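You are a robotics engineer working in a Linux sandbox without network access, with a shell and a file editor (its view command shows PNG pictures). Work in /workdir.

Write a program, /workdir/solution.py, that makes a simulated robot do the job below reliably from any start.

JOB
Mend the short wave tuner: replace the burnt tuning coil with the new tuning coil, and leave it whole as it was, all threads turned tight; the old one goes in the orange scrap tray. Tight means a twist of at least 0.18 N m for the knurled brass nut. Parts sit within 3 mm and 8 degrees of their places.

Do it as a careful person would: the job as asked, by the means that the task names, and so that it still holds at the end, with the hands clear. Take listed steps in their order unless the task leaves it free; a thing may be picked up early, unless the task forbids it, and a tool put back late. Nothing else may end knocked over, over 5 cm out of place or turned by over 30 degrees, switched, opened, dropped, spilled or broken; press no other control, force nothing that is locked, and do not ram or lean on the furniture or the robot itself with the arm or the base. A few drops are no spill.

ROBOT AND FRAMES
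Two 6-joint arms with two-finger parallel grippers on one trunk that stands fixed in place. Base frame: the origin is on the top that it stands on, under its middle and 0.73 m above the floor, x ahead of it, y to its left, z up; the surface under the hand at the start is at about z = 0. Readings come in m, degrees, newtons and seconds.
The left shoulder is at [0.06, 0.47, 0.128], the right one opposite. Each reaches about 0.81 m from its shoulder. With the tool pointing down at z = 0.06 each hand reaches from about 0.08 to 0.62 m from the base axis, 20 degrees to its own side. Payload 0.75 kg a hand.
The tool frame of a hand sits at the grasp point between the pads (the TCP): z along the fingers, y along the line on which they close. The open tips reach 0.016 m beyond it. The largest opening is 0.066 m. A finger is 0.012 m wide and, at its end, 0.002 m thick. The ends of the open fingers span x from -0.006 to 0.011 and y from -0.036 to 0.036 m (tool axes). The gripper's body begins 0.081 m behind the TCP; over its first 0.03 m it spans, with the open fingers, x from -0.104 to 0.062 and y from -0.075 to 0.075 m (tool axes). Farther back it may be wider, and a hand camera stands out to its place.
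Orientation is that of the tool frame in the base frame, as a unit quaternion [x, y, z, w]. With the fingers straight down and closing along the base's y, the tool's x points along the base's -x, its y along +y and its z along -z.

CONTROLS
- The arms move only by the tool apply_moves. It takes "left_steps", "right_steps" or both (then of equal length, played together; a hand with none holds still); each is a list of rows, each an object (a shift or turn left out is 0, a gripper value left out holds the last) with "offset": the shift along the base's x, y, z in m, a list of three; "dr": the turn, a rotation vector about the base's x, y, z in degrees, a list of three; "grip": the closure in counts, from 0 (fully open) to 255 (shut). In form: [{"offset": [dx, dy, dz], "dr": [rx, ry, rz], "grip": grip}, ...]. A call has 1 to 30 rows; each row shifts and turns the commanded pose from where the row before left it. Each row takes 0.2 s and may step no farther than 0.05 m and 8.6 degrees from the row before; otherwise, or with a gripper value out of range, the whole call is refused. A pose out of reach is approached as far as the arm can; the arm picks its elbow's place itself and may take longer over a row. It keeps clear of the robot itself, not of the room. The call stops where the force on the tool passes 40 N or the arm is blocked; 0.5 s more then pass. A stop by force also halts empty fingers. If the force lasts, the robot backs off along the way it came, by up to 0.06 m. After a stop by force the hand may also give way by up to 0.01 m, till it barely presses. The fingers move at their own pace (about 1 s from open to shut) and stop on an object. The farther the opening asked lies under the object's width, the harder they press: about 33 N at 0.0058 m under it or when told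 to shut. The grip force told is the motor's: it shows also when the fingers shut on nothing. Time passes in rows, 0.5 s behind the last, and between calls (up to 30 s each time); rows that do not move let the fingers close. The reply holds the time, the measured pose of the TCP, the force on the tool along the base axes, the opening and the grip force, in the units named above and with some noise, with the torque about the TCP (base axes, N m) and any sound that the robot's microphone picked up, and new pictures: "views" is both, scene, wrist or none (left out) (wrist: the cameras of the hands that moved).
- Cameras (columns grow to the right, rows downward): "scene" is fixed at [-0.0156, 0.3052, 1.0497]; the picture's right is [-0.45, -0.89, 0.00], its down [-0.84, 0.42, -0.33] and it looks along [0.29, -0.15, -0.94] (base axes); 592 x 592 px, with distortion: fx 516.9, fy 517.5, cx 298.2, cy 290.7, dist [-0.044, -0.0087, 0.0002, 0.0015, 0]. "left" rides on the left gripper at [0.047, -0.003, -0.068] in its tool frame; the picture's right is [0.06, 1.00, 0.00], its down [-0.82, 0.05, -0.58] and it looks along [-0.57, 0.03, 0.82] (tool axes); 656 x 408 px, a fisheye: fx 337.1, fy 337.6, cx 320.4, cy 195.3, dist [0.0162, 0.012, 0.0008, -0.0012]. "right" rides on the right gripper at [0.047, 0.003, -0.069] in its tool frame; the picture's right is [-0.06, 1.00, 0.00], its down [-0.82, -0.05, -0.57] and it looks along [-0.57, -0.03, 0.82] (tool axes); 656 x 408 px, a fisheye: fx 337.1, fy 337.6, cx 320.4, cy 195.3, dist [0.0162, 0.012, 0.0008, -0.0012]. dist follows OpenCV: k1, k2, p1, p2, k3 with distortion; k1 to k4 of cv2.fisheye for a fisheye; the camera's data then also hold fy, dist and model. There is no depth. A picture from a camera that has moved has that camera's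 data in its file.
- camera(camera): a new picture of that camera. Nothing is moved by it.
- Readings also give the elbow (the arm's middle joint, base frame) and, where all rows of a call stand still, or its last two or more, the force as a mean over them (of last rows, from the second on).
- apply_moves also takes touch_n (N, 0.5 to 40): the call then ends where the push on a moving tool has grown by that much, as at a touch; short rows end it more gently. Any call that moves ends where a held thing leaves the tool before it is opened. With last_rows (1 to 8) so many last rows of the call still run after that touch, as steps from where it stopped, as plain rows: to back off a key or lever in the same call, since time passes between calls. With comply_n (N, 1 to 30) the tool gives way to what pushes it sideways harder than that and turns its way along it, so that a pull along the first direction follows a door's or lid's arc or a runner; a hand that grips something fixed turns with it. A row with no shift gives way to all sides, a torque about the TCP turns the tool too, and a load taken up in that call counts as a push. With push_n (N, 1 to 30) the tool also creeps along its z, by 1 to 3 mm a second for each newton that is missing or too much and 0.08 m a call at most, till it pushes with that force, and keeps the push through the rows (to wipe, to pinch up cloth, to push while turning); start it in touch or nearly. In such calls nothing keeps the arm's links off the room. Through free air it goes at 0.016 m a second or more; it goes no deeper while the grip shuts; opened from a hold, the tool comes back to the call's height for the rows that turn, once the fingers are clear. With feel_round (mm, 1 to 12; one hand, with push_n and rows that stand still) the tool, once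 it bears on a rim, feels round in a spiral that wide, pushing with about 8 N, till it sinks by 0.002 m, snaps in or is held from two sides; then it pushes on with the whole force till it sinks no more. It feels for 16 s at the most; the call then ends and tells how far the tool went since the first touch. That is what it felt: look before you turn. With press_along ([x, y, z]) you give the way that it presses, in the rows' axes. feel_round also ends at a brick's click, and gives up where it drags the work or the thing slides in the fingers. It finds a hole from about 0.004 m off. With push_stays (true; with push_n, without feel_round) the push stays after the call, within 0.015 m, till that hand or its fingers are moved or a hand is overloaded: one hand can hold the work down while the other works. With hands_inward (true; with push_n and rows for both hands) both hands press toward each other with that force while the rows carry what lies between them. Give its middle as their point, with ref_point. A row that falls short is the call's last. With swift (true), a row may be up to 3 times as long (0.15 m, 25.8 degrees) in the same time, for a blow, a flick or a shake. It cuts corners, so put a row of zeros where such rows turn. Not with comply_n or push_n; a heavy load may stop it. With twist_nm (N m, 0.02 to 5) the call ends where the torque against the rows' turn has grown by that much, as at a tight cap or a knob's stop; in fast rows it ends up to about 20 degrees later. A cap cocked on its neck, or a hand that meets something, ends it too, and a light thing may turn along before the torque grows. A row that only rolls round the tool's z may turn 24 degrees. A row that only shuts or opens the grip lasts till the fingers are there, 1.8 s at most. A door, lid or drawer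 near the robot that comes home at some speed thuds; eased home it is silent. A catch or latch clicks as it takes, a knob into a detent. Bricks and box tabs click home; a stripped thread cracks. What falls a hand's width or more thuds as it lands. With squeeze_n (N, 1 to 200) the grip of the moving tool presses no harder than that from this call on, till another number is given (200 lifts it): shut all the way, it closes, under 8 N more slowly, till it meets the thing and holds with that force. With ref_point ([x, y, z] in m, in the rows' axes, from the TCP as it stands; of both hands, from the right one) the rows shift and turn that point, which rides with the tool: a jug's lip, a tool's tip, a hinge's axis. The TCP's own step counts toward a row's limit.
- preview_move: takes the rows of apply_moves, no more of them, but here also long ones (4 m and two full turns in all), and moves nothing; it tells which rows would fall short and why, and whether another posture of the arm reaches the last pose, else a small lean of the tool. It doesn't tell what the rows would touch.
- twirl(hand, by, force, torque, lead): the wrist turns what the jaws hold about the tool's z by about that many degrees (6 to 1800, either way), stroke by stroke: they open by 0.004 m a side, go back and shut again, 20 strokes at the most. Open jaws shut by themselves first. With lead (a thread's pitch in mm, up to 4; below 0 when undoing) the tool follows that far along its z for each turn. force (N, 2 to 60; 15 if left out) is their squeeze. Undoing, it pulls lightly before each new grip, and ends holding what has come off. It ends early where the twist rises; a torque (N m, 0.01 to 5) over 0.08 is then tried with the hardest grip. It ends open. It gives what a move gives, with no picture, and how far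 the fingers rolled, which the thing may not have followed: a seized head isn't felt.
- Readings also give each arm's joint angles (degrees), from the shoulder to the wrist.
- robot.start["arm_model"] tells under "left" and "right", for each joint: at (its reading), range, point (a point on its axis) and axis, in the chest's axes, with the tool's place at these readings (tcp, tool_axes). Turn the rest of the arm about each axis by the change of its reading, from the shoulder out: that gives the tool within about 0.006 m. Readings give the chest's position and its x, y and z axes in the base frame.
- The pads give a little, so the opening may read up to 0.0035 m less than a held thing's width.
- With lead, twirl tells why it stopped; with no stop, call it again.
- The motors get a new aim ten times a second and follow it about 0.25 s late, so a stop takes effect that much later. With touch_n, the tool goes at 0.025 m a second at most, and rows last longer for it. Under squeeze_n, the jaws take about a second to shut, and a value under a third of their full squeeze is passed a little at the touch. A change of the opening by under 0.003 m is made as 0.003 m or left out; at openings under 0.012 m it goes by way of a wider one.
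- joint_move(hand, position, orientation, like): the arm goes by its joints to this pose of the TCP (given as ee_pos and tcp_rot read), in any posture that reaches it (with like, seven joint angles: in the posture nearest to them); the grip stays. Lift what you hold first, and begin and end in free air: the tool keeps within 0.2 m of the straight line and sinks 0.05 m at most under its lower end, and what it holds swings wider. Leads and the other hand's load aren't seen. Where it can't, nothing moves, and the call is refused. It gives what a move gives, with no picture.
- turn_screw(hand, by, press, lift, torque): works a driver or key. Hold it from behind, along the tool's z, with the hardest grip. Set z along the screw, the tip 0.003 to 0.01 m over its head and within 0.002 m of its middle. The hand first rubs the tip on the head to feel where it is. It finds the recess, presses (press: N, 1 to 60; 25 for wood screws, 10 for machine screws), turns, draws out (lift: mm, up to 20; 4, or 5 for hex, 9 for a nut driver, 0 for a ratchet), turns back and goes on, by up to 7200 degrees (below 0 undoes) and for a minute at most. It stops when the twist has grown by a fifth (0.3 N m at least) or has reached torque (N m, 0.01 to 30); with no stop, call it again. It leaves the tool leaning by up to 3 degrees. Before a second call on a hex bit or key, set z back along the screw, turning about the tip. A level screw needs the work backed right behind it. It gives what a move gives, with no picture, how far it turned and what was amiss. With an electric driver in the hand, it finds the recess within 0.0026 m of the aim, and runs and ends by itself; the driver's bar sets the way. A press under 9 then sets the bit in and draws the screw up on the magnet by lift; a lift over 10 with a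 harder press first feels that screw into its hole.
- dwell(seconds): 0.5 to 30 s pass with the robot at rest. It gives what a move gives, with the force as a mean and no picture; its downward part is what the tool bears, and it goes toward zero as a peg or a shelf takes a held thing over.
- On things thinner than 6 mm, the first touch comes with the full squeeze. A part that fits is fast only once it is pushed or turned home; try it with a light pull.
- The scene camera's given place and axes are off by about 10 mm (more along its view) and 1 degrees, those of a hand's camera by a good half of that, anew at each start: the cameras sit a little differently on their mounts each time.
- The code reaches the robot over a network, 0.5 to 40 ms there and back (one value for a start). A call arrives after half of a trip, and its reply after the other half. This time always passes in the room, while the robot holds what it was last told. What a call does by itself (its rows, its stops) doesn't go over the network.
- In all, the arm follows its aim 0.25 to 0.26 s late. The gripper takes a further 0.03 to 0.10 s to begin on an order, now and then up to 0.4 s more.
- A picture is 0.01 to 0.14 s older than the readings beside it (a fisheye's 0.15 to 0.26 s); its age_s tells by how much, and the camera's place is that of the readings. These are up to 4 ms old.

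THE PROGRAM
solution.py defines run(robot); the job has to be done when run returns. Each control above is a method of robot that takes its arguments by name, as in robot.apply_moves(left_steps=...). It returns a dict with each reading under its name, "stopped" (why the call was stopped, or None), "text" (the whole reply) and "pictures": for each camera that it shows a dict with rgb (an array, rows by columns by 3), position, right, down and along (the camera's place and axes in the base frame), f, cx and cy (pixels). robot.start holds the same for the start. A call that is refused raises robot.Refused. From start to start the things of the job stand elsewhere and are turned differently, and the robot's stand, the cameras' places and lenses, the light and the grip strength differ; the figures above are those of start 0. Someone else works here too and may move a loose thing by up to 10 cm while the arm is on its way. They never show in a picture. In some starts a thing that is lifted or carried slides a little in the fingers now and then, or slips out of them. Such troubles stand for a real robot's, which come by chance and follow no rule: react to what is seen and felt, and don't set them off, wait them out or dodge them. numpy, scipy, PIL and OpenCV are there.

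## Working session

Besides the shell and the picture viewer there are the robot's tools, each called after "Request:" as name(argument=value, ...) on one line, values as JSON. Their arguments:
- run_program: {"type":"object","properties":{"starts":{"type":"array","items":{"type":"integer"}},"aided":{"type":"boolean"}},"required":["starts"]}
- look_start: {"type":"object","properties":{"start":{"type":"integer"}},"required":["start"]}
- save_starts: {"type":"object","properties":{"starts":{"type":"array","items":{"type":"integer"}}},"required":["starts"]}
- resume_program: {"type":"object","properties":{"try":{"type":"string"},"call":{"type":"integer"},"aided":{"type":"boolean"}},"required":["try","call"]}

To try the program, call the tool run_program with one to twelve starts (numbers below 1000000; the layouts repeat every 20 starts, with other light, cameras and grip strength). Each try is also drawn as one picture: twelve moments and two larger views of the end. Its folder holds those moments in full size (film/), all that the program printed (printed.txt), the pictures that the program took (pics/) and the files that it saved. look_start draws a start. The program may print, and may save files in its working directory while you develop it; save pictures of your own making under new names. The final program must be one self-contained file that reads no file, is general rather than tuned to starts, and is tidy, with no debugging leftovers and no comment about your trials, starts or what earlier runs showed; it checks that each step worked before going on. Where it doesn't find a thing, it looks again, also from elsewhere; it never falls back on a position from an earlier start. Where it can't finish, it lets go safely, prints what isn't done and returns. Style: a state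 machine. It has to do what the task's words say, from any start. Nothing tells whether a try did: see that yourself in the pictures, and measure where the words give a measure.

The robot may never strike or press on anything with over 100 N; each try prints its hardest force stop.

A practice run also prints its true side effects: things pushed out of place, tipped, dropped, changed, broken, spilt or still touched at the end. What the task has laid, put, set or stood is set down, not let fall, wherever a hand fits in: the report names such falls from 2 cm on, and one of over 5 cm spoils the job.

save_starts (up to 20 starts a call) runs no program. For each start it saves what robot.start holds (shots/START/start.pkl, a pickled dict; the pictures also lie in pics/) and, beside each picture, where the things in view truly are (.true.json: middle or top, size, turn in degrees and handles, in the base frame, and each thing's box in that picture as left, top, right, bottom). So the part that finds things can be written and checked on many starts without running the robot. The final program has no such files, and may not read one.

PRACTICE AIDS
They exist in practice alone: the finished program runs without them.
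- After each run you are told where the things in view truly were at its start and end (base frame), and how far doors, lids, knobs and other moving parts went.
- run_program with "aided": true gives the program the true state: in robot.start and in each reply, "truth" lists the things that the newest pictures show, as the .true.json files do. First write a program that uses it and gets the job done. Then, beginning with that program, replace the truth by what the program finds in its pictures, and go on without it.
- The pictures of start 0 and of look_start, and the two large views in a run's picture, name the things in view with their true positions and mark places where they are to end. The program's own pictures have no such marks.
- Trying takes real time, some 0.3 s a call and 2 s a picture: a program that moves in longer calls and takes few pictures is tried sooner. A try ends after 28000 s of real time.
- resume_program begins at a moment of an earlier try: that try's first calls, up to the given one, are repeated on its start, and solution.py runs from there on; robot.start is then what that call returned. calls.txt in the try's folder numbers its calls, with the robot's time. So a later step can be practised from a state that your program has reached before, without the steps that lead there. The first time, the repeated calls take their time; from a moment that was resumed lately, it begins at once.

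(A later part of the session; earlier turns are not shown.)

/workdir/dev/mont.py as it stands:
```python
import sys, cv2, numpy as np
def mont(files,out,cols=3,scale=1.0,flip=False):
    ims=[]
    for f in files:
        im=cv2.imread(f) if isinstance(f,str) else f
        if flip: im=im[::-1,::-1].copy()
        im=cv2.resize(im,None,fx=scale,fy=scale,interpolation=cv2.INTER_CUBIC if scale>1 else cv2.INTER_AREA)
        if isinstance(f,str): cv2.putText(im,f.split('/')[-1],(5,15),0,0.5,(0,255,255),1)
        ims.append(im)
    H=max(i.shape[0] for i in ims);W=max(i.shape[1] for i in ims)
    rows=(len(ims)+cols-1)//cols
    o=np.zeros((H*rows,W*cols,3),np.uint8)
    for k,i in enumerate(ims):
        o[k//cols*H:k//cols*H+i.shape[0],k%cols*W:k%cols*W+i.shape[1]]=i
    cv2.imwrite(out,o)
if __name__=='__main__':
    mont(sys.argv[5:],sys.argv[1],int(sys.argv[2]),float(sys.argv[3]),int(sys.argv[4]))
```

```bash
cd /workdir; cat dev/p5_survey.py dev/p6_room.py dev/p7_bench.py
```

```text
# ---------------------------------------------------------------- calibration

PICTURE_NOISE = spread(0.2 * MM, 0.06 * DEG)


class Survey:
    """A Kalman filter for where the tuner stands and how far the arms' readings are off."""

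    def __init__(self, robot):
        self.robot = robot
        self.tuner, self.knows_tuner = Pose(), False
        self.covariance = np.diag(np.r_[ERROR_SIZES, ERROR_SIZES, 0, 0, 0] ** 2)
        self.last_posture = {arm: arm.q for arm in robot.arms}

    def own(self, arm):
        first = len(ERROR_SIZES) * self.robot.arms.index(arm)
        return np.arange(first, first + len(ERROR_SIZES))

    def loosen(self, shift=3 * MM, angle=2 * DEG):
        """Allows for the tuner having been moved."""
        self.covariance[-3:, -3:] += np.diag([shift, shift, angle]) ** 2

    def slopes(self, view, point, of_fingers=False):
        """How the unknowns move a sighted pose away from where it is expected."""
        rows = np.zeros((6, len(self.covariance)))
        rows[:, self.own(view.arm)] = view.arm.sensitivity(view.q, point)
        if of_fingers:
            rows[:, self.own(view.arm)[:-6]] = 0
        else:
            rows[[0, 1, 5], [-3, -2, -1]] = -1
        return rows

    def note(self, view, found, of_fingers=False):
        """Takes in one sighting, unless it is far from all that is known."""
        to_camera = lever(found.pose.p - view.pose.p)
        noise = np.linalg.inv(found.information / 3 + np.eye(6)) + to_camera @ PICTURE_NOISE @ to_camera.T
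        relative, taken = view.pose.inv() @ found.pose, np.zeros(len(self.covariance))
        for attempt in range(3):
            seen = view.pose @ relative
            rows = self.slopes(view, seen.p, of_fingers)
            miss = (view.tool if of_fingers else self.tuner).change_from(seen) + rows @ taken
            weight = np.linalg.inv(rows @ self.covariance @ rows.T + noise)
            if attempt == 0 and miss @ weight @ miss > 60:
                return False
            gain = self.covariance @ rows.T @ weight
            step, taken = gain @ miss - taken, gain @ miss
            for arm in self.robot.arms:
                arm.errors = arm.errors + step[self.own(arm)]
            self.tuner = self.tuner.moved(np.r_[step[-3:-1], 0, 0, 0, step[-1]])
            view.place()
        self.covariance -= gain @ rows @ self.covariance
        self.covariance = (self.covariance + self.covariance.T) / 2
        return True

    def see_fingers(self, view):
        found = fit([view], fingers(view.width), view.tool, spread(5 * MM, 0.5 * DEG), 32, hiding=False)
        return found.share > 0.4 and self.note(view, found, of_fingers=True)

    def doubt(self, view, point):
        """Covariance of the tuner's pose, at `point`, as this view's camera would see it."""
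        rows = self.slopes(view, point)
        rows[:, -3:] = lever(point - self.tuner.p) @ rows[:, -3:]
        return rows @ self.covariance @ rows.T

    def drift(self, view):
        """Allows for the readings' errors changing a little with the posture."""
        drifting = self.own(view.arm)[:9]
        travel = min(norm(view.q - self.last_posture[view.arm]), 2.0)
        self.covariance[drifting, drifting] += travel * (0.03 * ERROR_SIZES[:9]) ** 2
        self.last_posture[view.arm] = view.q

    def see_tuner(self, view, outline):
        """Fits the tuner's outline near its known place and takes in the result."""
        doubt = 4 * self.doubt(view, self.tuner.p) + spread(1 * MM, 0.4 * DEG)
        found = fit([view], outline, self.tuner, doubt, view.reach(self.tuner.p + Z * DECK, doubt))
        return found.found >= 25 and found.share > 0.45 and self.note(view, found)

    def find_tuner(self, view, outline):
        """Searches the whole view for the tuner and takes it to stand where it shows."""
        guesses = [guess for pixel in patches(view, TUNER, 3) for guess in TUNER.rests(view, pixel, 0.0)]
        if self.knows_tuner:
            guesses = [guess for guess in guesses if guess.R[:, 0] @ self.tuner.R[:, 0] > 0.3]
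        if not guesses:
            return False
        found = search(view, TUNER, outline, guesses, 4 * self.doubt(view, guesses[0].p) + TUNER.doubt)
        if found.found < 70 or found.share < 0.5:
            return False
        self.tuner, self.knows_tuner = upright(found.pose.p * [1, 1, 0], heading(found.pose.R[:, 0])), True
        self.loosen(0.05, 20 * DEG)
        return self.note(view, found)


# ---------------------------------------------------------------- free space

# Spheres (x, y, z, radius) that cover a finger, y counted from its pad, and the rest of a hand.
FINGER_SPHERES = np.array([[1, 1.5, 14, 3], [6, 1.5, 14, 3], [-1, 3, 6, 4], [6, 3, 6, 4], [-3, 4, -3, 5], [7, 4, -3, 5],
                           [-8, 8, -18, 9], [9, 8, -18, 9], [-12, 15, -42, 15], [15, 15, -42, 15],
                           [0, 20, -68, 22]]) * MM
HAND_SPHERES = np.array([[0, -58, -95, 23], [0, -29, -95, 24], [0, 0, -95, 24], [0, 29, -95, 24], [0, 58, -95, 23],
                         [51, 0, -75, 18], [32, 0, -100, 20], [-58, 0, -120, 27], [-88, 8, -120, 27],
                         [-88, -8, -120, 27], [0, 0, -135, 40], [0, 0, -200, 40]]) * MM

Box = namedtuple("Box", "pose low high")
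Cylinder = namedtuple("Cylinder", "pose radius low high")


def distance(solid, points):
    """How far the points are outside a box or cylinder; negative inside."""
    local = (points - solid.pose.p) @ solid.pose.R
    if isinstance(solid, Box):
        beyond = np.maximum(solid.low - local, local - solid.high)
    else:
        beyond = np.stack([norm(local[:, :2]) - solid.radius,
                           np.maximum(solid.low - local[:, 2], local[:, 2] - solid.high)], 1)
    return norm(np.maximum(beyond, 0)) + np.minimum(beyond.max(1), 0)


def finger_spheres(width):
    finger = FINGER_SPHERES + [0, width / 2, 0, 0]
    return np.vstack([finger, finger * [1, -1, 1, 1]])


def hand_spheres(arm):
    """Spheres that cover the hand as it is now, and what it holds."""
    load = [arm.held.part.spheres(arm.held.grasp.inv())] if arm.held else []
    return np.vstack([finger_spheres(arm.width), HAND_SPHERES] + load)


def cloud(arm, postures, spheres):
    """The hand's spheres and the forearm's, in the base frame, at all the postures."""
    rows = []
    for q in postures:
        tool, joints, _ = arm.true_chain(q)
        rows += [np.c_[tool @ spheres[:, :3], spheres[:, 3]], np.c_[np.linspace(joints[4], joints[2], 6)[1:], [0.04] * 5]]
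    return np.vstack(rows)


def hand_cloud(arm, poses, width):
    return cloud(arm, arm.postures(poses), np.vstack([finger_spheres(width), HAND_SPHERES]))


def cloud_gap(one, other):
    return (cdist(one[:, :3], other[:, :3]) - one[:, 3:] - other[:, 3]).min()


def clearance(arm, postures, spheres, solids, other=None):
    """The least gap, over the postures, between the arm and the solids or the other arm."""
    swept = cloud(arm, postures, spheres)
    gaps = [(distance(solid, swept[:, :3]) - swept[:, 3]).min() for solid in solids]
    if other is not None:
        gaps.append(cloud_gap(swept, cloud(other, [other.q], hand_spheres(other))) - 0.012)
    return min(gaps)


def route(arm, goal, solids, other, margin=0.015):
    """Postures that lead to posture `goal` over all solids, lifted no higher than needed; or None."""
    spheres = hand_spheres(arm)
    ends = clearance(arm, [arm.q, goal], spheres, solids, other)
    lift = np.array([0, -1, 0, 0, 0.7, 0]) * DEG
    for first, second in sorted(product((0, 5, 11, 19, 30), repeat=2), key=sum):
        corners = [arm.q, arm.q + first * lift, goal + second * lift, goal]
        path = [q for a, b in zip(corners, corners[1:]) if (a != b).any()
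                for q in np.linspace(a, b, 2 + int(np.abs((b - a) * [2, 2, 1.5, 1, 1, 0.5]).max() / (4 * DEG)))[1:]]
        path = np.clip(path or [goal], *arm.limits.T)
        if clearance(arm, path, spheres, solids, other) >= min(margin, ends - 1 * MM):
            return list(path)
    return None


def strain_of(arm, poses, width, solids):
    """How awkward a row of nearby tool poses is for the arm; infinite if it is impossible."""
    if poses[0].axis[2] > -0.42:
        return np.inf
    postures = arm.postures(poses)
    ease = min(arm.ease(q) for q in postures)
    if ease < 1 * DEG:
        return np.inf
    finger_gap, hand_gap = (clearance(arm, postures, spheres, solids) for spheres in (finger_spheres(width), HAND_SPHERES))
    if finger_gap < 0.7 * MM or hand_gap < 4 * MM:
        return np.inf
    lacks = np.maximum([(14 * DEG - ease) / (8 * DEG), (20 * MM - hand_gap) / (12 * MM), (3 * MM - finger_gap) / (2 * MM)], 0)
    return lacks @ lacks + 0.3 * (postures[0][5] / np.pi) ** 2 + 0.15 * postures[0][3] ** 2


# ---------------------------------------------------------------- the bench

Hold = namedtuple("Hold", "part grasp")


def load_pose(arm):
    return arm.tool @ arm.held.grasp.inv()


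def convincing(found):
    return found.found >= 28 and found.share > 0.5


class Bench:
    """What is known of the things on the board, and how pictures keep it up to date."""

    def __init__(self, robot):
        self.survey = Survey(robot)
        self.on_rod = {part: part.home for part in (BURNT, CAN, NUT)}
        self.places, self.gains = {}, {}
        self.board = np.array([[np.inf, np.inf], [-np.inf, -np.inf]])

    @property
    def tuner(self):
        return self.survey.tuner

    def pose_of(self, thing):
        return self.tuner + Z * self.on_rod[thing] if thing in self.on_rod else self.places.get(thing)

    def is_on_rod(self, pose):
        return norm((pose.p - self.tuner.p)[:2]) < 9 * MM and pose.axis[2] > 0.9

    def is_home(self, part, within=1.5 * MM):
        return abs(self.on_rod.get(part, np.inf) - part.home) < within

    def lies_on(self, part, block):
        """Whether the middle of a loose part is over the tuner or the tray."""
        pose = self.tuner if block is TUNER else self.places.get(block)
        if part not in self.places or pose is None:
            return False
        middle = pose.inv() @ (self.places[part] @ (-Z * part.length / 2))
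        return bool(((middle > block.low) & (middle < block.high))[:2].all())

    def forget(self, thing):
        self.on_rod.pop(thing, None)
        self.places.pop(thing, None)

    def note(self, thing, pose):
        self.forget(thing)
        if isinstance(thing, Part) and self.is_on_rod(pose):
            self.on_rod[thing] = pose.p[2]
        else:
            self.places[thing] = pose

    def solids(self, without=None):
        """All that a hand must not touch; the things behind the board count as a stepped wall."""
        far = np.clip(self.board[1, 0], 0.45, 0.8)
        solids = [Box(Pose(), -np.ones(3), np.array([1, 1, BOARD_TOP])), Cylinder(Pose(), 0.08, 0, 1),
                  Box(Pose(X * far), np.array([0, -1, 0]), np.array([1, 1, 0.15])),
                  Box(Pose(X * far), np.array([0.07, -1, 0]), np.array([1, 1, 0.28]))]
        if self.survey.knows_tuner:
            solids += [TUNER.solid(self.tuner), Box(self.tuner, *CAPACITOR), Cylinder(self.tuner, ROD_RADIUS, 0, ROD_TOP)]
        for thing in [*self.on_rod, *self.places]:
            if thing is TRAY:
                for low, high in zip(TRAY.low + [[0, 0, 0], [0, 0, 0], [0, 0, 0], [0.096, 0, 0], [0, 0.126, 0]],
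                                     TRAY.high - [[0, 0, 0.026], [0.096, 0, 0], [0, 0.126, 0], [0, 0, 0], [0, 0, 0]]):
                    solids.append(Box(self.places[TRAY], low, high))
            elif thing is not without:
                solids.append(thing.solid(self.pose_of(thing)))
        return solids

    def tuner_outline(self, eye):
        edges, top = TUNER.outline(eye), max([0.07, *self.on_rod.values()])
        if top < ROD_TOP - 6 * MM:
            return edges + rod_outline(eye, top + 2 * MM)
        if self.is_home(CAN):
            edges.append(ring(CAN.radius, CAN.home, pale_edge))
        if self.is_home(NUT, 0.7 * MM):
            edges.append(half_ring(eye, NUT.radius, NUT.home, ends(is_brass), False, 40))
        return edges

    def view(self, picture, arm):
        view = View(picture, arm, self.gains.get(arm))
        self.gains[arm] = view.gain
        self.survey.drift(view)
        return view

    def see_tuner(self, view):
        """Looks for the tuner where it was, then allows for a nudge, then searches the view."""
        survey = self.survey
        if survey.knows_tuner:
            if survey.see_tuner(view, self.tuner_outline):
                return True
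            survey.loosen(6 * MM, 3 * DEG)
            if survey.see_tuner(view, self.tuner_outline):
                return True
        return survey.find_tuner(view, self.tuner_outline)

    def see_board(self, view):
        mask = (is_board(cv2.blur(view.image, (5, 5))) & (view.hidden == 0)).astype(np.uint8)
        count, labels, stats, _ = cv2.connectedComponentsWithStats(cv2.erode(mask, np.ones((3, 3), np.uint8)))
        if count > 1 and stats[1:, 4].max() > 12000:
            pixels = np.argwhere(labels == 1 + stats[1:, 4].argmax())[::11, ::-1].astype(float)
            low, high = np.percentile(view.at_height(pixels, BOARD_TOP)[:, :2], [0.3, 99.7], axis=0)
            self.board = np.array([np.minimum(self.board[0], low), np.maximum(self.board[1], high)])

    def see_hold(self, view):
        """Measures how the held part sits between the fingers."""
        part, grasp = view.arm.held
        grip = grasp.inv() @ (-Z * part.grip_depth)
        to_top = lever(grasp.inv().p - grip)
        to_base = np.kron(np.eye(2), view.tool.R) @ to_top
        doubt = to_base @ spread(np.array([3, 0.7, 3]) * MM, np.array([0.8, 5, 0.8]) * DEG) @ to_base.T
        guesses = [view.tool @ Pose(grip, turn(Y * angle)) @ Pose(-grip) @ grasp.inv()
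                   for angle in np.array([0, -8, 8, -16, 16, -26, 26, -38, 38]) * DEG]
        found = fit([view], part.outline, guesses[0], doubt, 12)
        if found.share < 0.7:
            shifts = grid(view.tool.R[:, 0] * 2.5 * MM, view.tool.axis * 2.5 * MM, 7)
            found = max(found, best_fit(view, part.outline, guesses, shifts, 2.5 * MM, doubt), key=merit)
        if found.found >= 20 and found.share > 0.4:
            view.arm.held = Hold(part, found.pose.inv() @ view.tool)
        pose = view.tool @ view.arm.held.grasp.inv()
        view.cover(np.vstack([pose @ ring(part.radius, z, None).points for z in (0, -part.length)]))
        return found.found >= 20 and found.share > 0.4

    def see(self, view, thing, anywhere=True):
        """The thing's pose as this view shows it, near its known place or else anywhere; or None."""
        expected = self.pose_of(thing)
        guesses = [] if expected is None else [expected]
        if thing is NEW and guesses and abs(expected.axis[2]) < 0.5:
            guesses.append(expected @ Pose(-Z * NEW.height, turn(Y * np.pi)))
        if thing in self.on_rod:
            guesses += [expected + Z * shift for shift in np.array([-8, -4, 4, 8]) * MM]
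        found = search(view, thing, thing.outline, guesses, thing.doubt) if guesses else None
        if anywhere and not (found and convincing(found)):
            guesses = [guess for guess in self.guesses(view, thing) if self.may_hold_things(guess.p)]
            found = search(view, thing, thing.outline, guesses, thing.doubt) if guesses else None
        if not (found and convincing(found)):
            return None
        self.note(thing, found.pose)
        return found.pose

    def refresh(self, view, without=None):
        """Looks again at the loose things whose places are in the view."""
        for thing, pose in list(self.places.items()):
            if thing is not without and norm(pose.p - view.pose.p) < 0.4 and view.shows(view.project(pose.p), hiding=False):
                self.see(view, thing)

    def guesses(self, view, thing):
        """Poses on the board, on the tuner's deck and on the rod that would suit the view."""
        for pixel in patches(view, thing):
            yield from thing.rests(view, pixel, BOARD_TOP)
            if isinstance(thing, Part):
                on_deck = thing.rests(view, pixel, DECK)
                yield from (pose for pose in on_deck
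                            if distance(TUNER.solid(self.tuner), pose.p[None] * [1, 1, 0] + Z * DECK)[0] < thing.length / 2)
        if isinstance(thing, Part):
            yield from (self.tuner + Z * z for z in np.arange(thing.home, ROD_TOP + thing.mouth + 2 * MM, 5 * MM))

    def may_hold_things(self, place):
        return bool(((place[:2] > self.board[0] - 0.15) & (place[:2] < self.board[1] + [0.01, 0.15])).all())

    def free_spots(self, part):
        """Places on the board near the tuner where a part would be out of the way, the best first."""
        spots = self.tuner @ np.c_[PARKING[part], np.zeros(len(PARKING[part]))] + Z * BOARD_TOP
        room = max(part.radius, part.length / 2)
        inside = ((spots[:, :2] > self.board[0] + room) & (spots[:, :2] < self.board[1] - room)).all(1)
        gaps = np.min([distance(solid, spots + Z * 8 * MM) for solid in self.solids(part)[1:]], axis=0)
        return spots[inside & (gaps > room + 0.018)]


# Places to put parts aside, in the tuner's frame.
PARKING = {NUT: [(-0.105, 0.0), (-0.105, 0.06), (-0.105, -0.06), (-0.03, -0.11), (0.11, 0.04), (0.0, 0.19), (-0.08, 0.19)],
           CAN: [(0.115, -0.10), (0.12, -0.03), (0.12, 0.06), (0.12, -0.17), (0.0, -0.115), (0.11, 0.18), (-0.1, -0.11)],
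           NEW: [(-0.06, 0.22), (0.0, 0.2), (-0.08, 0.3), (0.08, 0.22), (0.0, 0.36), (0.09, 0.32), (-0.11, 0.12),
                 (-0.03, -0.115)]}
PARKING[BURNT] = PARKING[NEW][::-1]
```

```bash
cd /workdir; cat dev/p8_hands.py
```

```text
# ---------------------------------------------------------------- handling

Plan = namedtuple("Plan", "arm grasp pose")
# Angles between the tool and a part's axis, the handiest first.
TILTS = np.array([0, 15, 25, 35, -55, 55, -48, 48, -62, 62, 90, 125, -125]) * DEG
# Where the mouth of a bore is tried, round the place at which the rod was seen.
TRIES = [np.zeros(3)] + [radius * level(angle * DEG) for radius, count in ((1.5 * MM, 6), (2.9 * MM, 10))
                         for angle in np.arange(count) * 360 / count]


def spins(pose):
    """The turns of a round part about its own axis at which it can be gripped."""
    angles = np.arange(0, 360, 15) if abs(pose.axis[2]) > 0.7 else (0, 180)
    return [pose @ upright(np.zeros(3), angle * DEG) for angle in angles]


def spun_like(pose, other):
    return Pose(pose.p, swing(other.axis, pose.axis) @ other.R)


def opening(part):
    return min(OPENING, 2 * part.radius + 15 * MM)


def backed(tool, part):
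    """The tool drawn back from a grip until the fingers are clear of the part."""
    return tool + Z * 0.015 * norm(tool.axis[:2]) - tool.axis * (0.026 if part is NUT else 0.045)


class Hands:
    """Looking for things, taking them, carrying them and putting them on the board or the rod."""

    def __init__(self, link):
        self.robot = Robot(link)
        self.bench = Bench(self.robot)
        self.resting = set()

    # ---- moving and looking

    def travel(self, arm, pose, alone=True):
        other = self.robot.other(arm)
        if alone and not other.held:
            self.rest(other)
        self.resting.discard(arm)
        goal = arm.posture(pose)
        path = goal is not None and route(arm, goal, self.bench.solids(), other)
        if not path or not self.robot.follow(arm, path, 0.03 if arm.held else 0.04):
            raise Trouble(f"the {arm.name} hand did not get where it had to go")

    def rest(self, arm):
        if arm not in self.resting:
            self.travel(arm, pointing([0.28, 0.4 * arm.side, 0.2], -0.3 * arm.side), alone=False)
            self.resting.add(arm)

    def look(self, arm):
        view = self.bench.view(self.robot.picture(arm), arm)
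        if arm.held:
            self.check_hold(arm)
            self.bench.see_hold(view)
        return view

    def check_hold(self, arm):
        if not arm.spans(arm.held.part):
            raise Trouble(f"the {arm.held.part.name} has left the fingers")

    def look_at(self, arm, point, away, swung=0.0, lean=0.0):
        """A view of `point`, under the fingertips and `away` from the camera; None if out of reach."""
        spot = Pose(-arm.mount.p - away * (turn(-Y * 19 * DEG) @ Z))
        for more, less in product((0, 12, 24, 36), (1, 0.5)):
            pose = pointing(point, heading(point - arm.shoulder) + swung * less, lean + more * DEG) @ spot
            if strain_of(arm, [pose], OPENING, self.bench.solids()) < 2:
                self.travel(arm, pose)
                if arm.width < OPENING - 4 * MM:
                    self.robot.grip(arm, OPENING)
                view = self.look(arm)
                self.bench.see_board(view)
                return view
        return None

    def views_of(self, known, away):
        """Views of the place where a thing was, then of all parts of the board, the nearest first."""
        middle = np.array([0.35, 0, 0]) if known is None else known
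        sweep = sorted((np.array([x, y, 0.02]) for x in (0.22, 0.34, 0.46) for y in (-0.38, -0.13, 0.13, 0.38)),
                       key=lambda point: norm(point - middle))
        near = [] if known is None else [(known, away, 0.0), (known, away + 0.06, 45 * DEG)]
        for point, away, swung in near + [(point, 0.3, 0.0) for point in sweep]:
            for arm in sorted(self.robot.arms, key=lambda arm: norm(point - arm.shoulder)):
                view = None if arm.held else self.look_at(arm, point, away, swung)
                if view:
                    yield view
                    break

    def find_tuner(self):
        known = self.bench.tuner @ np.array([0, 0.02, 0.08]) if self.bench.survey.knows_tuner else None
        for view in self.views_of(known, 0.22):
            if self.bench.see_tuner(view):
                return view
        raise Trouble("the tuner is nowhere to be seen")

    def find(self, thing):
        bench = self.bench
        if thing in bench.on_rod and bench.see(self.find_tuner(), thing):
            return
        pose = bench.pose_of(thing)
        for view in self.views_of(None if pose is None else pose.p, 0.2):
            bench.refresh(view, without=thing)
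            if bench.see(view, thing):
                return
        bench.forget(thing)
        raise Trouble(f"the {thing.name} is nowhere to be seen")

    # ---- planning

    def rise(self, part, pose):
        """How far a part has to be lifted from `pose` to be free."""
        on_rod = self.bench.is_on_rod(pose)
        return max(0.0, ROD_TOP + part.length + 8 * MM - pose.p[2]) if on_rod else 0.045

    def best_spin(self, arm, part, grasp, poses):
        """The least strain at which the arm can take or leave the part at one of the poses, and that pose."""
        solids, best = self.bench.solids(part), (np.inf, None)
        for rank, pose in enumerate(poses):
            for spun in spins(pose):
                tool = spun @ grasp
                strain = strain_of(arm, [tool, backed(tool, part), tool + Z * self.rise(part, pose)], opening(part), solids)
                best = min(best, (strain + rank / len(poses), spun), key=lambda pair: pair[0])
            if best[0] < (rank + 1) / len(poses) + 0.5:
                break
        return best

    def plan(self, part, targets=None, tilts=TILTS, arms=None):
        """An arm and a grasp that suit the part where it is and at one of the targets; or None."""
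        pose, best = self.bench.pose_of(part), (np.inf, None)
        beyonds = part.beyonds if abs(pose.axis[2]) < 0.7 else part.beyonds[:1]
        for rank, tilt in enumerate(tilts):
            for arm, beyond in product(arms or self.robot.arms, beyonds):
                grasp = part.grasp(tilt, beyond)
                strain, spun = self.best_spin(arm, part, grasp, [pose])
                strain += 0.1 * rank + (beyond - beyonds[0]) / (5 * MM)
                if targets is not None and strain < best[0]:
                    strain += self.best_spin(arm, part, grasp, targets)[0]
                best = min(best, (strain, Plan(arm, grasp, spun)), key=lambda pair: pair[0])
            if best[0] < 0.1 * rank + 1:
                break
        return best[1]

    def parking(self, part):
        spots = self.bench.free_spots(part)
        if part.pins:
            return [part.lying(spot, way) for spot in spots[:3] for way in np.arange(0, 360, 30) * DEG]
        return [part.standing(spot) for spot in spots]

    # ---- taking and leaving

    def reach_for(self, part, plan, alone=True):
        """Brings the open fingers round the part; returns the view of it from just before, and its pose."""
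        if plan is None:
            raise Trouble(f"no hand can take the {part.name} where it is")
        robot, bench, arm = self.robot, self.bench, plan.arm
        self.travel(arm, backed(plan.pose @ plan.grasp, part), alone)
        if abs(arm.width - opening(part)) > 3 * MM:
            robot.grip(arm, opening(part))
        view = self.look(arm)
        if part in bench.on_rod:
            bench.see_tuner(view)
        pose = bench.see(view, part)
        if pose is None or norm(pose.p - plan.pose.p) > 10 * MM or pose.axis @ plan.pose.axis < np.cos(12 * DEG):
            raise Trouble(f"the {part.name} is not where it was")
        pose = spun_like(Pose(pose.p) if part in bench.on_rod else pose, plan.pose)
        robot.go(arm, pose @ plan.grasp + Z * 2 * MM, 0.012)
        robot.settle(arm, pose @ plan.grasp, tries=5)
        return view, pose

    def close_on(self, arm, part, grasp):
        self.robot.grip(arm, 0, part.squeeze)
        if not arm.spans(part):
            raise Trouble(f"the fingers missed the {part.name}")
        arm.held = Hold(part, grasp)
        if part in self.bench.on_rod:
            self.bench.survey.loosen(1 * MM, 0.5 * DEG)
        self.bench.forget(part)

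    def take(self, part, plan):
        self.reach_for(part, plan)
        self.close_on(plan.arm, part, plan.grasp)
        return plan.arm

    def lift(self, arm):
        start = arm.tool
        rise = self.rise(arm.held.part, load_pose(arm))
        self.robot.go(arm, start + Z * min(rise, 0.012), 0.006, free=False)
        self.robot.go(arm, start + Z * rise, 0.015, free=False)
        return self.look(arm)

    def let_go(self, arm):
        part, pose = arm.held.part, load_pose(arm)
        self.robot.grip(arm, opening(part))
        arm.held = None
        self.bench.note(part, pose)
        if part in self.bench.on_rod:
            self.bench.survey.loosen(1 * MM, 0.5 * DEG)
        self.robot.go(arm, backed(arm.tool, part), 0.015, free=False)

    def spin_for(self, arm, targets):
        part, grasp = arm.held
        _, pose = self.best_spin(arm, part, grasp, targets)
        if pose is None:
            raise Trouble(f"the {arm.name} hand cannot put the {part.name} down as it holds it")
        return pose

    def lower(self, arm, pose):
        """Lowers the held part until it rests at about `pose`; tells how much higher it stays."""
        self.robot.go(arm, pose @ arm.held.grasp + Z * 5 * MM, 0.012, free=False)
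        self.robot.go(arm, pose @ arm.held.grasp - Z * 3 * MM, 0.004, free=False)
        return load_pose(arm).p[2] - pose.p[2]

    def set_down(self, arm, targets):
        """Sets the held part down at one of the poses that `targets()` gives, looking once more from above."""
        for _ in range(4):
            pose = self.spin_for(arm, targets())
            self.travel(arm, pose @ arm.held.grasp + Z * 0.045)
            self.bench.refresh(self.look(arm))
            target = min(targets(), key=lambda target: norm(target.p - pose.p), default=None)
            if target and norm(target.p - pose.p) < 8 * MM and (load_pose(arm).axis @ pose.axis) > np.cos(8 * DEG):
                if self.lower(arm, spun_like(target, pose)) > 12 * MM:
                    raise Trouble(f"something is in the way of the {arm.held.part.name}")
                return self.let_go(arm)
        raise Trouble(f"the place for the {arm.held.part.name} does not stay put")

    def park(self, arm):
        part = arm.held.part
        self.set_down(arm, lambda: self.parking(part))

    def look_past_load(self, arm, tool, view):
        """Sights the rod from as near the pose `tool` as the held part and the fingers allow."""
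        tuner, solids = self.bench.tuner, self.bench.solids()
        rod = tuner @ np.vstack([ring(6 * MM, z, None, 6).points for z in (ROD_TOP, ROD_TOP - 10 * MM)])
        case = tuner @ np.vstack([edges.points for edges in TUNER.outline(tuner.inv() @ (tool @ arm.mount.p))])
        for shift in sorted(grid(X * 0.012, Y * 0.012, 9), key=norm):
            seen_from = view.tool @ (tool + shift).inv()
            if (view.shows(view.project(seen_from @ rod)).all() and view.shows(view.project(seen_from @ case)).sum() > 25
                    and strain_of(arm, [tool + shift], arm.width, solids) < np.inf):
                self.travel(arm, tool + shift)
                if self.bench.see_tuner(self.look(arm)):
                    return
                break
        raise Trouble("the rod is not to be seen past the held part")

    def slip_on(self, arm, view):
        """Lowers the held part over the rod as far as it goes by itself."""
        robot, bench, part = self.robot, self.bench, arm.held.part
        spun = self.spin_for(arm, [bench.tuner + Z * part.loose])
        above = Z * self.rise(part, spun)
        self.look_past_load(arm, spun @ arm.held.grasp + above, view)
        if norm((bench.tuner.p - spun.p)[:2]) > 15 * MM:
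            raise Trouble("the tuner has moved")
        loose = Pose(bench.tuner.p + Z * part.loose, spun.R)
        robot.go(arm, loose @ arm.held.grasp + above, 0.012)
        entry = loose + Z * (ROD_TOP + part.mouth - part.loose)
        for count, offset in enumerate(TRIES):
            if count % 3 == 0:
                robot.go(arm, entry @ arm.held.grasp + offset + Z * 4 * MM, 0.012, free=False)
                self.look(arm)
            goal, mouth = entry @ arm.held.grasp + offset, arm.held.grasp.inv() @ (-Z * part.mouth)
            robot.go(arm, goal + Z * 2.5 * MM, 0.006, free=False)
            robot.settle(arm, goal + Z * 2.5 * MM, across=0.4 * MM, height=1.2 * MM, angle=0.7 * DEG, point=mouth, tries=6)
            robot.go(arm, goal - Z * 7 * MM, 0.003, free=False)
            self.check_hold(arm)
            if (arm.tool @ mouth)[2] < ROD_TOP - 4 * MM:
                return self.lower(arm, loose + offset / 2) if part is not NUT else 0.0
        raise Trouble(f"the {part.name} does not go over the rod")
```

```bash
cd /workdir; cat dev/p9_job.py dev/x_tight.py dev/debug.py dev/ed.py dev/lib.py
```

```text
# ---------------------------------------------------------------- the job

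STROKE_END = 145 * DEG
PITCH = 1 * MM


class Job(Hands):
    """The state machine: each state looks, acts and returns the next state."""

    def run(self):
        state, troubles = self.survey, 0
        while state:
            try:
                state = state()
            except Trouble as trouble:
                troubles += 1
                print(f"{state.__name__}: {trouble}")
                self.recover()
                if troubles > 8:
                    return print("not done:", state.__doc__)

    def recover(self):
        bench = self.bench
        bench.survey.loosen()
        for arm in sorted(self.robot.arms, key=lambda arm: not arm.held):
            if arm.held and not arm.spans(arm.held.part):
                arm.held = None
            if arm.held:
                part, pose = arm.held.part, load_pose(arm)
                if bench.is_on_rod(pose) and pose.p[2] < ROD_TOP + part.mouth - 3 * MM:
                    self.lower(arm, Pose([*pose.p[:2], min(pose.p[2], part.loose)], pose.R))
                    self.let_go(arm)
                else:
                    self.lift(arm)
                    self.park(arm)
            elif arm not in self.resting:
                self.robot.go(arm, backed(arm.tool, NUT), free=False)
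        for part in (CAN, NUT, BURNT, NEW):
            if bench.pose_of(part) is None:
                self.find(part)

    def survey(self):
        """finding the tuner, the tray and the new coil"""
        bench = self.bench
        for arm in self.robot.arms:
            view = bench.view(self.robot.link.start["pictures"][arm.name], arm)
            bench.survey.see_fingers(view)
            bench.see_board(view)
            bench.see_tuner(view)
        if not bench.survey.knows_tuner:
            self.find_tuner()
        bench.board[:] = [[np.inf], [-np.inf]]
        for arm in self.robot.arms:
            for swung, lean, away in ((0, 10, 0.25), (35, 15, 0.17), (-35, 30, 0.17)):
                view = self.look_at(arm, bench.tuner @ np.array([0, 0.01, 0.09]), away, swung * DEG, lean * DEG)
                if view and not bench.see_tuner(view):
                    raise Trouble("the tuner is not where it was")
        for thing, side in ((TRAY, -0.24), (NEW, 0.26)):
            for view in self.views_of(bench.tuner @ (Y * side), 0.27):
                bench.see(view, STAND)
                if bench.see(view, thing):
                    break
            else:
                raise Trouble(f"the {thing.name} is nowhere to be seen")
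        return self.take_off_nut

    def regrip_nut(self, arm, nut, way, squeeze):
        """Lets go of the nut, rolls back to where a stroke in direction `way` begins, and grips again."""
        robot = self.robot
        robot.grip(arm, opening(NUT) - 4 * MM)
        robot.roll(arm, -way * STROKE_END - arm.rolled)
        robot.settle(arm, spun_like(nut, load_pose(arm)) @ arm.held.grasp, across=1.1 * MM, height=1.2 * MM, angle=2 * DEG, tries=4)
        robot.grip(arm, 0, squeeze)
        self.check_hold(arm)

    def take_off_nut(self):
        """taking off the nut"""
        robot, bench = self.robot, self.bench
        if NUT not in bench.on_rod:
            return self.take_off_can
        self.find(NUT)
        arm = self.take(NUT, self.plan(NUT, tilts=[0]))
        nut = load_pose(arm)
        for _ in range(14):
            sweep = STROKE_END + arm.rolled
            robot.roll(arm, -sweep)
            nut += Z * min(PITCH * sweep / (2 * np.pi), max(0, NUT.loose + 1 * MM - nut.p[2]))
            if nut.p[2] > NUT.loose - 1 * MM:
                height = arm.tool.p[2]
                robot.exert(arm, Z * 6)
                if arm.tool.p[2] > height + 2.5 * MM:
                    bench.survey.loosen()
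                    self.lift(arm)
                    self.park(arm)
                    return self.take_off_nut
                robot.exert(arm, np.zeros(3))
            self.regrip_nut(arm, nut, -1, 25)
        raise Trouble("the nut does not come off")

    def take_off_can(self):
        """taking off the can"""
        if CAN not in self.bench.on_rod:
            return self.unplug_burnt_coil
        self.find(CAN)
        arm = self.take(CAN, self.plan(CAN, self.parking(CAN)))
        self.lift(arm)
        self.park(arm)
        return self.take_off_can

    def plan_unplugging(self):
        """A hand and its pose for holding the tuner down, and a plan for the other hand to pull."""
        bench, best = self.bench, (np.inf, None)
        spot, coil = bench.tuner @ HOLD_SPOT, bench.pose_of(BURNT)
        for holder in self.robot.arms:
            puller, holds, pulls = self.robot.other(holder), [], []
            for swung, lean, roll in product((-30, -15, 0, 15, 30), (35, 45), (-160, 0, 160)):
                pose = (pointing(spot, heading(spot - holder.shoulder) + swung * DEG, lean * DEG)
                        @ Pose(R=turn(Z * roll * DEG)) @ Pose(-FINGERTIP))
                strain = strain_of(holder, [pose + Z * 5 * MM, backed(pose, BURNT)], 0, bench.solids())
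                if strain < np.inf:
                    holds.append((strain + (lean - 35) / 20, pose, hand_cloud(holder, [pose], 0)))
            for tilt, spun in product((20, 28, 36), spins(coil)):
                grasp = BURNT.grasp(tilt * DEG, BURNT.beyonds[0])
                tools = [spun @ grasp, backed(spun @ grasp, BURNT), spun @ grasp + Z * 0.045]
                strain = strain_of(puller, tools, opening(BURNT), bench.solids(BURNT))
                if strain < np.inf:
                    pulls.append((strain + tilt / 40, Plan(puller, grasp, spun), hand_cloud(puller, tools, opening(BURNT))))
            for hold, pull in product(holds, pulls):
                gap = cloud_gap(hold[2], pull[2])
                strain = hold[0] + pull[0] + (max(0, 30 * MM - gap) / (10 * MM)) ** 2 if gap > 8 * MM else np.inf
                best = min(best, (strain, (holder, hold[1], pull[1])), key=lambda pair: pair[0])
        if best[1] is None:
            raise Trouble("the two hands have no room at the tuner")
        return best[1]

    def unplug_burnt_coil(self):
        """pulling the burnt coil out of its socket"""
        robot, bench = self.robot, self.bench
        if not bench.is_home(BURNT, 2.5 * MM):
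            return self.scrap_burnt_coil
        self.find(BURNT)
        holder, pose, plan = self.plan_unplugging()
        self.travel(holder, backed(pose, BURNT))
        robot.grip(holder, 0, 30)
        robot.go(holder, pose + Z * 5 * MM, 0.012)
        robot.settle(holder, pose + Z * 4 * MM, across=1 * MM, tries=4)
        robot.go(holder, pose - Z * 3 * MM, 0.003, free=False)
        robot.exert(holder, -Z * 21, FINGERTIP, rows=8)
        bench.survey.loosen(1 * MM, 0.5 * DEG)
        arm = plan.arm
        _, coil = self.reach_for(BURNT, plan, alone=False)
        self.close_on(arm, BURNT, plan.grasp)
        start = arm.tool
        for force in range(6, 46, 2):
            inward = unit((arm.shoulder - start.p) * [1, 1, 0])
            if not robot.exert(arm, force * (Z + 0.15 * inward), rows=2) or arm.tool.p[2] > start.p[2] + 9 * MM:
                break
        else:
            raise Trouble("the burnt coil does not come out")
        self.look(arm)
        self.lower(arm, coil + Z * 11 * MM)
        self.let_go(arm)
        robot.go(holder, backed(holder.tool, BURNT), 0.01, free=False)
        bench.survey.loosen()
        self.find(BURNT)
        return self.unplug_burnt_coil

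    def scrap_places(self):
        tray = self.bench.places[TRAY]
        return [BURNT.lying(tray.p * [1, 1, 0] + Z * TRAY_FLOOR, heading(tray.R[:, 1]) + way * DEG)
                for way in (0, 180, 25, -25, 155, 205, 60, -60, 120, 240)]

    def scrap_burnt_coil(self):
        """putting the burnt coil in the scrap tray"""
        self.find(BURNT)
        if self.bench.lies_on(BURNT, TRAY):
            return self.lay_on_new_coil
        self.find(TRAY)
        arm = self.take(BURNT, self.plan(BURNT, self.scrap_places()))
        self.lift(arm)
        self.set_down(arm, self.scrap_places)
        return self.scrap_burnt_coil

    def lay_on(self, part):
        """Brings a part onto the rod, by way of a handier place on the board if need be."""
        bench = self.bench
        self.find(part)
        if part in bench.on_rod:
            return True
        plan = self.plan(part, [bench.tuner + Z * part.loose])
        if plan is None:
            arm = self.take(part, self.plan(part, self.parking(part)))
            self.lift(arm)
            self.park(arm)
        else:
            arm = self.take(part, plan)
            self.slip_on(arm, self.lift(arm))
            self.let_go(arm)
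        return False

    def lay_on_new_coil(self):
        """putting the new coil on the rod"""
        return self.plug_new_coil if self.lay_on(NEW) else self.lay_on_new_coil

    def plug_new_coil(self):
        """pressing the new coil into its socket"""
        robot, bench = self.robot, self.bench
        plan = self.plan(NEW, tilts=[0])
        view, coil = self.reach_for(NEW, plan)
        arm = plan.arm
        self.close_on(arm, NEW, plan.grasp)
        for _ in range(3):
            stripe = stripe_heading(view, coil)
            if stripe is None:
                raise Trouble("the coil's stripe is not to be seen")
            miss = wrap(stripe - heading(bench.tuner.R[:, 1]), np.pi)
            if abs(miss) < 1.5 * DEG:
                break
            robot.roll(arm, miss, 10 * DEG)
            view, coil = self.look(arm), load_pose(arm)
            view.covered[:] = 0
            view.place()
        for force in range(4, 38, 3):
            robot.exert(arm, -Z * force, rows=3)
            if load_pose(arm).p[2] < NEW.home + 0.5 * MM:
                break
        robot.exert(arm, np.zeros(3))
        self.let_go(arm)
        self.find(NEW)
        return self.put_on_can

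    def put_on_can(self):
        """putting the can back"""
        return self.lay_on_nut if self.lay_on(CAN) else self.put_on_can

    def lay_on_nut(self):
        """putting the nut on the rod"""
        return self.tighten_nut if self.lay_on(NUT) else self.lay_on_nut

    def tighten_nut(self):
        """tightening the nut"""
        return None


HOLD_SPOT, FINGERTIP = np.array([0, -0.039, DECK]), np.array([0.004, 0, 0.017])


def run(robot):
    Job(robot).run()


def tighten_nut(self):
    """tightening the nut"""
    robot, bench = self.robot, self.bench
    arm = self.take(NUT, self.plan(NUT, tilts=[0]))
    nut = load_pose(arm)
    for stroke in range(11):
        self.regrip_nut(arm, nut, 1, 10)
        robot.exert(arm, -Z * 2)
        for k in range(7):
            robot.roll(arm, 41 * DEG)
            if arm.twist > 0.2: break
        else:
            nut = Pose([*nut.p[:2], max(NUT.home, nut.p[2] - 0.8 * MM)], nut.R); continue
        break
    for k in range(4): robot.roll(arm, 5 * DEG)
    robot.roll(arm, -1.5 * DEG)
    self.regrip_nut(arm, nut, 1, 200)
    for k in range(25):
        robot.roll(arm, 0.6 * DEG)
        if arm.twist > 0.45: break
    robot.roll(arm, -2 * DEG)
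    self.let_go(arm); self.find(NUT)
    for a in robot.arms: self.rest(a)
Job.tighten_nut = tighten_nut


# ======================= dev logging only =======================
import pickle, traceback, time
np.set_printoptions(precision=1, suppress=True, linewidth=200)
LOG, VIEWS, CALLS = [], [], []


def say(*a):
    LOG.append(f"{len(CALLS):4d} " + " ".join(str(x) for x in a))


def md(d):
    return np.r_[d[:3] * 1e3, d[3:] / DEG]


class Logged:
    def __init__(self, link):
        self.link, self.start, self.Refused = link, link.start, link.Refused
        self.truth = None

    def __getattr__(self, name):
        def call(**k):
            r = getattr(self.link, name)(**k)
            CALLS.append((name, k, {x: y for x, y in r.items() if x not in ("pictures",)}))
            if name == "camera": self.truth = r.get("truth")
            extra = [l for l in r["text"].split("\n") if not l.startswith(("time_s", "left_", "right_", "chest", "left joints", "right joints")) and name != "camera"]
            if extra: say("!!", extra)
            return r
        return call


def wrap_method(cls, name, after, before=None):
    orig = getattr(cls, name)
    def f(self, *a, **k):
        if before: before(self, *a, **k)
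        r = orig(self, *a, **k)
        if after: after(self, r, *a, **k)
        return r
    f.__name__, f.__doc__ = orig.__name__, orig.__doc__
    setattr(cls, name, f)


FITS = []
_fit = fit
def fit(views, outline, *a, **k):
    f = _fit(views, outline, *a, **k); FITS.append(f); return f
_best = best_fit
def best_fit(*a, **k):
    f = _best(*a, **k); FITS.append(f); return f

TRUE = {NUT: "knurled brass nut", CAN: "screening can", NEW: "new tuning coil", BURNT: "burnt tuning coil", TRAY: "orange scrap tray", TUNER: "tuner case", STAND: ""}
JOB = []
def true_of(thing):
    for t in JOB[0].robot.link.truth or []:
        if t["name"] == TRUE[thing] and "centre" in t: return t
def vs_truth(thing, pose):
    t = true_of(thing)
    if not t or pose is None: return ""
    c = pose @ (-Z * thing.length / 2) if isinstance(thing, Part) else pose @ np.array([0, 0.04 * (thing is TUNER), t["centre"][2]])
    return f"err {(c - t['centre']) * 1e3} tilt {np.arccos(np.clip(pose.axis[2], -1, 1)) / DEG:.0f}/{t['tilt']}"
def lastfit():
    return f"{FITS[-1].found}/{FITS[-1].share:.2f}" if FITS else "-"
def on_view(self, v, pic, arm):
    VIEWS.append(dict(call=len(CALLS), arm=arm.name, pic=pic, q=arm.q, width=arm.width, errors=arm.errors, gain=v.gain, tuner=(self.tuner.p, self.tuner.R),
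                      on_rod={p.name: z for p, z in self.on_rod.items()}, places={p.name: (x.p, x.R) for p, x in self.places.items()},
                      held=arm.held and (arm.held.part.name, arm.held.grasp.p, arm.held.grasp.R), truth=JOB[0].robot.link.truth))
    say("view", len(VIEWS) - 1, arm.name)
wrap_method(Bench, "view", on_view)
wrap_method(Bench, "see", lambda s, r, v, t, **k: say("  see", t.name, lastfit(), None if r is None else (r.p * 1e3), "rod" if t in s.on_rod else "", vs_truth(t, r)), lambda *a, **k: FITS.clear())
PRE = {}
def pre_tuner(s, v): FITS.clear(); PRE["t"] = v.pose.inv() @ (s.tuner @ (Z * ROD_TOP))
wrap_method(Bench, "see_tuner", lambda s, r, v: say("  tuner", r, len(FITS), lastfit(), "rod moved in view", v.pose.R @ (v.pose.inv() @ (s.tuner @ (Z * ROD_TOP)) - PRE["t"]) * 1e3, vs_truth(TUNER, s.tuner)), pre_tuner)
def pre_hold(s, v): FITS.clear(); PRE["h"] = v.arm.held.grasp
wrap_method(Bench, "see_hold", lambda s, r, v: say("  hold", r, len(FITS), lastfit(), "change", md(v.arm.held.grasp.inv().change_from(PRE["h"].inv())), vs_truth(v.arm.held.part, load_pose(v.arm))), pre_hold)
def state_of(arm):
    o = f"{arm.name[0]} w {arm.width * 1e3:.1f} F {arm.force} tw {arm.twist:.2f}"
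    p = load_pose(arm) if arm.held else arm.tool
    return o + f" {'load' if arm.held else 'tool'} {(JOB[0].bench.tuner.inv() @ p).p * 1e3}"
wrap_method(Hands, "plan", lambda s, r, part, *a, **k: say("plan", part.name, r and (r.arm.name, round(np.arctan2(r.grasp.axis[0], -r.grasp.axis[2]) / DEG), r.arm.posture(r.pose @ r.grasp) / DEG)))
wrap_method(Hands, "close_on", lambda s, r, arm, *a: say("gripped", state_of(arm)))
wrap_method(Hands, "lower", lambda s, r, arm, *a: say("lowered", f"{r * 1e3:.1f}", state_of(arm)))
wrap_method(Hands, "check_hold", None, lambda s, arm: say("  check", state_of(arm)))
wrap_method(Robot, "exert", lambda s, r, arm, force, *a, **k: say("  exert", force, state_of(arm)))
wrap_method(Robot, "roll", lambda s, r, arm, angle, *a, **k: say("  roll", round(angle / DEG, 1), state_of(arm)))
wrap_method(Robot, "settle", lambda s, r, arm, *a, **k: say("  settle", r, len(CALLS) - PRE["s"]), lambda *a, **k: PRE.update(s=len(CALLS)))
for _n in [n for n, f in vars(Job).items() if callable(f) and f.__doc__ and f.__doc__[0].islower()] + ["recover"]:
    wrap_method(Job, _n, None, lambda s, *a, n=_n: say("STATE", n))
_stripe = stripe_heading
def stripe_heading(v, p):
    r = _stripe(v, p); say("  stripe", r and round(r / DEG, 1)); return r
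_print = print
def print(*a):
    say("PRINT", *a); _print(len(CALLS), *a)


def run(robot):
    job = Job(Logged(robot)); JOB.append(job)
    try:
        job.run()
    except Exception:
        print(traceback.format_exc()[-900:])
    finally:
        open("log.txt", "w").write("\n".join(LOG) + "\n")
        pickle.dump(dict(start=robot.start, views=VIEWS, calls=CALLS), open("views.pkl", "wb"))
        _print("calls", len(CALLS), "views", len(VIEWS), "cpu", round(time.process_time()))
def rep(f,*pairs):
    s=open('/workdir/dev/'+f).read()
    for a,b in pairs:
        assert a in s,(f,a); s=s.replace(a,b)
    open('/workdir/dev/'+f,'w').write(s)
import glob,sys,pickle
sys.path.insert(0,'/workdir/dev')
src=''.join(open(f).read() for f in sorted(glob.glob('/workdir/dev/p[0-9]*.py')))
open('/tmp/sol_all.py','w').write(src)
exec(compile(src,'/tmp/sol_all.py','exec'))
from mont import mont
np.set_printoptions(precision=2,suppress=True,linewidth=200)
class Link:
    def __init__(s,start): s.start=start
def draw(view,outline,pose,sc=1,flip=True,im=None,col=(0,255,0)):
    if im is None:
        im=cv2.resize(np.clip(view.image[:,:,::-1]*255,0,255).astype(np.uint8),None,fx=sc,fy=sc,interpolation=cv2.INTER_CUBIC)
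    for e in outline(pose.inv()@view.pose.p):
        if len(e.points)==0: continue
        px=view.project(pose@e.points); ok=view.shows(px)
        for p,o in zip(px,ok): cv2.circle(im,tuple(int(x) for x in np.clip((p+0.5)*sc-0.5,-1e4,1e4)*16),14,col if o else (0,0,255),-1,cv2.LINE_AA,4)
    return im[::-1,::-1].copy() if flip else im
def mmdeg(d): return np.r_[d[:3]*1e3,d[3:]/DEG]
def fit_dims(groups,model,P,prior=None,iters=6,doubt=None,verbose=True):
    """groups: list of (views,pose). Gauss-Newton over dims P and per-group poses."""
    P=P.copy(); poses=[g[1] for g in groups]; doubt=spread(5*MM,3*DEG) if doubt is None else doubt
    for it in range(iters):
        reach=[7,7,4,4,3,3,3,3][it]
        n=len(P); H=np.zeros((n+6*len(groups),)*2); b=np.zeros(len(H)); res=[]
        for gi,(views,g0) in enumerate(groups):
            pose=poses[gi]
            for v in views:
                eye=pose.inv()@v.pose.p; E=model(P)(eye)
                dE=[model(P+1e-6*np.eye(n)[k])(eye) for k in range(n)]
                for ei,e in enumerate(E):
                    if len(e.points)==0 or any(len(d[ei].points)!=len(e.points) for d in dE): continue
                    seen=v.shows(v.project(pose@e.points))
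                    if not seen.any(): continue
                    rows,off=measure(v,lambda _:[e],pose,reach,True)
                    m=off[np.arange(len(off)),np.abs(off).argmin(1)]; m=np.clip(m,-1e3,1e3)
                    J=np.zeros((len(m),len(H))); J[:,n+6*gi:n+6*gi+6]=rows
                    for k in range(n): J[:,k]=(rows[:,:3]*(((dE[k][ei].points-e.points)/1e-6)[seen]@pose.R.T)).sum(1)
                    w=1/(1+(m/max(0.8,reach/3))**2)**2/0.5**2
                    H+=J.T@(J*w[:,None]); b+=J.T@(w*m); res+=list(m)
            s=slice(n+6*gi,n+6*gi+6); Pi=np.linalg.inv(doubt); H[s,s]+=Pi; b[s]-=Pi@pose.change_from(g0)
        pr=np.full(n,3*MM) if prior is None else prior
        H[:n,:n]+=np.diag(1/pr**2)
        d=np.linalg.solve(H,b); P+=d[:n]; poses=[p.moved(d[n+6*i:n+6*i+6]) for i,p in enumerate(poses)]
        res=np.array(res)
        if verbose: print(P*1e3,(np.abs(res)<1).mean().round(2),np.median(np.abs(res)).round(2))
    return P,poses
def rep(f,*pairs):
    s=open('/workdir/dev/'+f).read()
    for a,b in pairs:
        assert a in s,(f,a); s=s.replace(a,b)
    open('/workdir/dev/'+f,'w').write(s)
```

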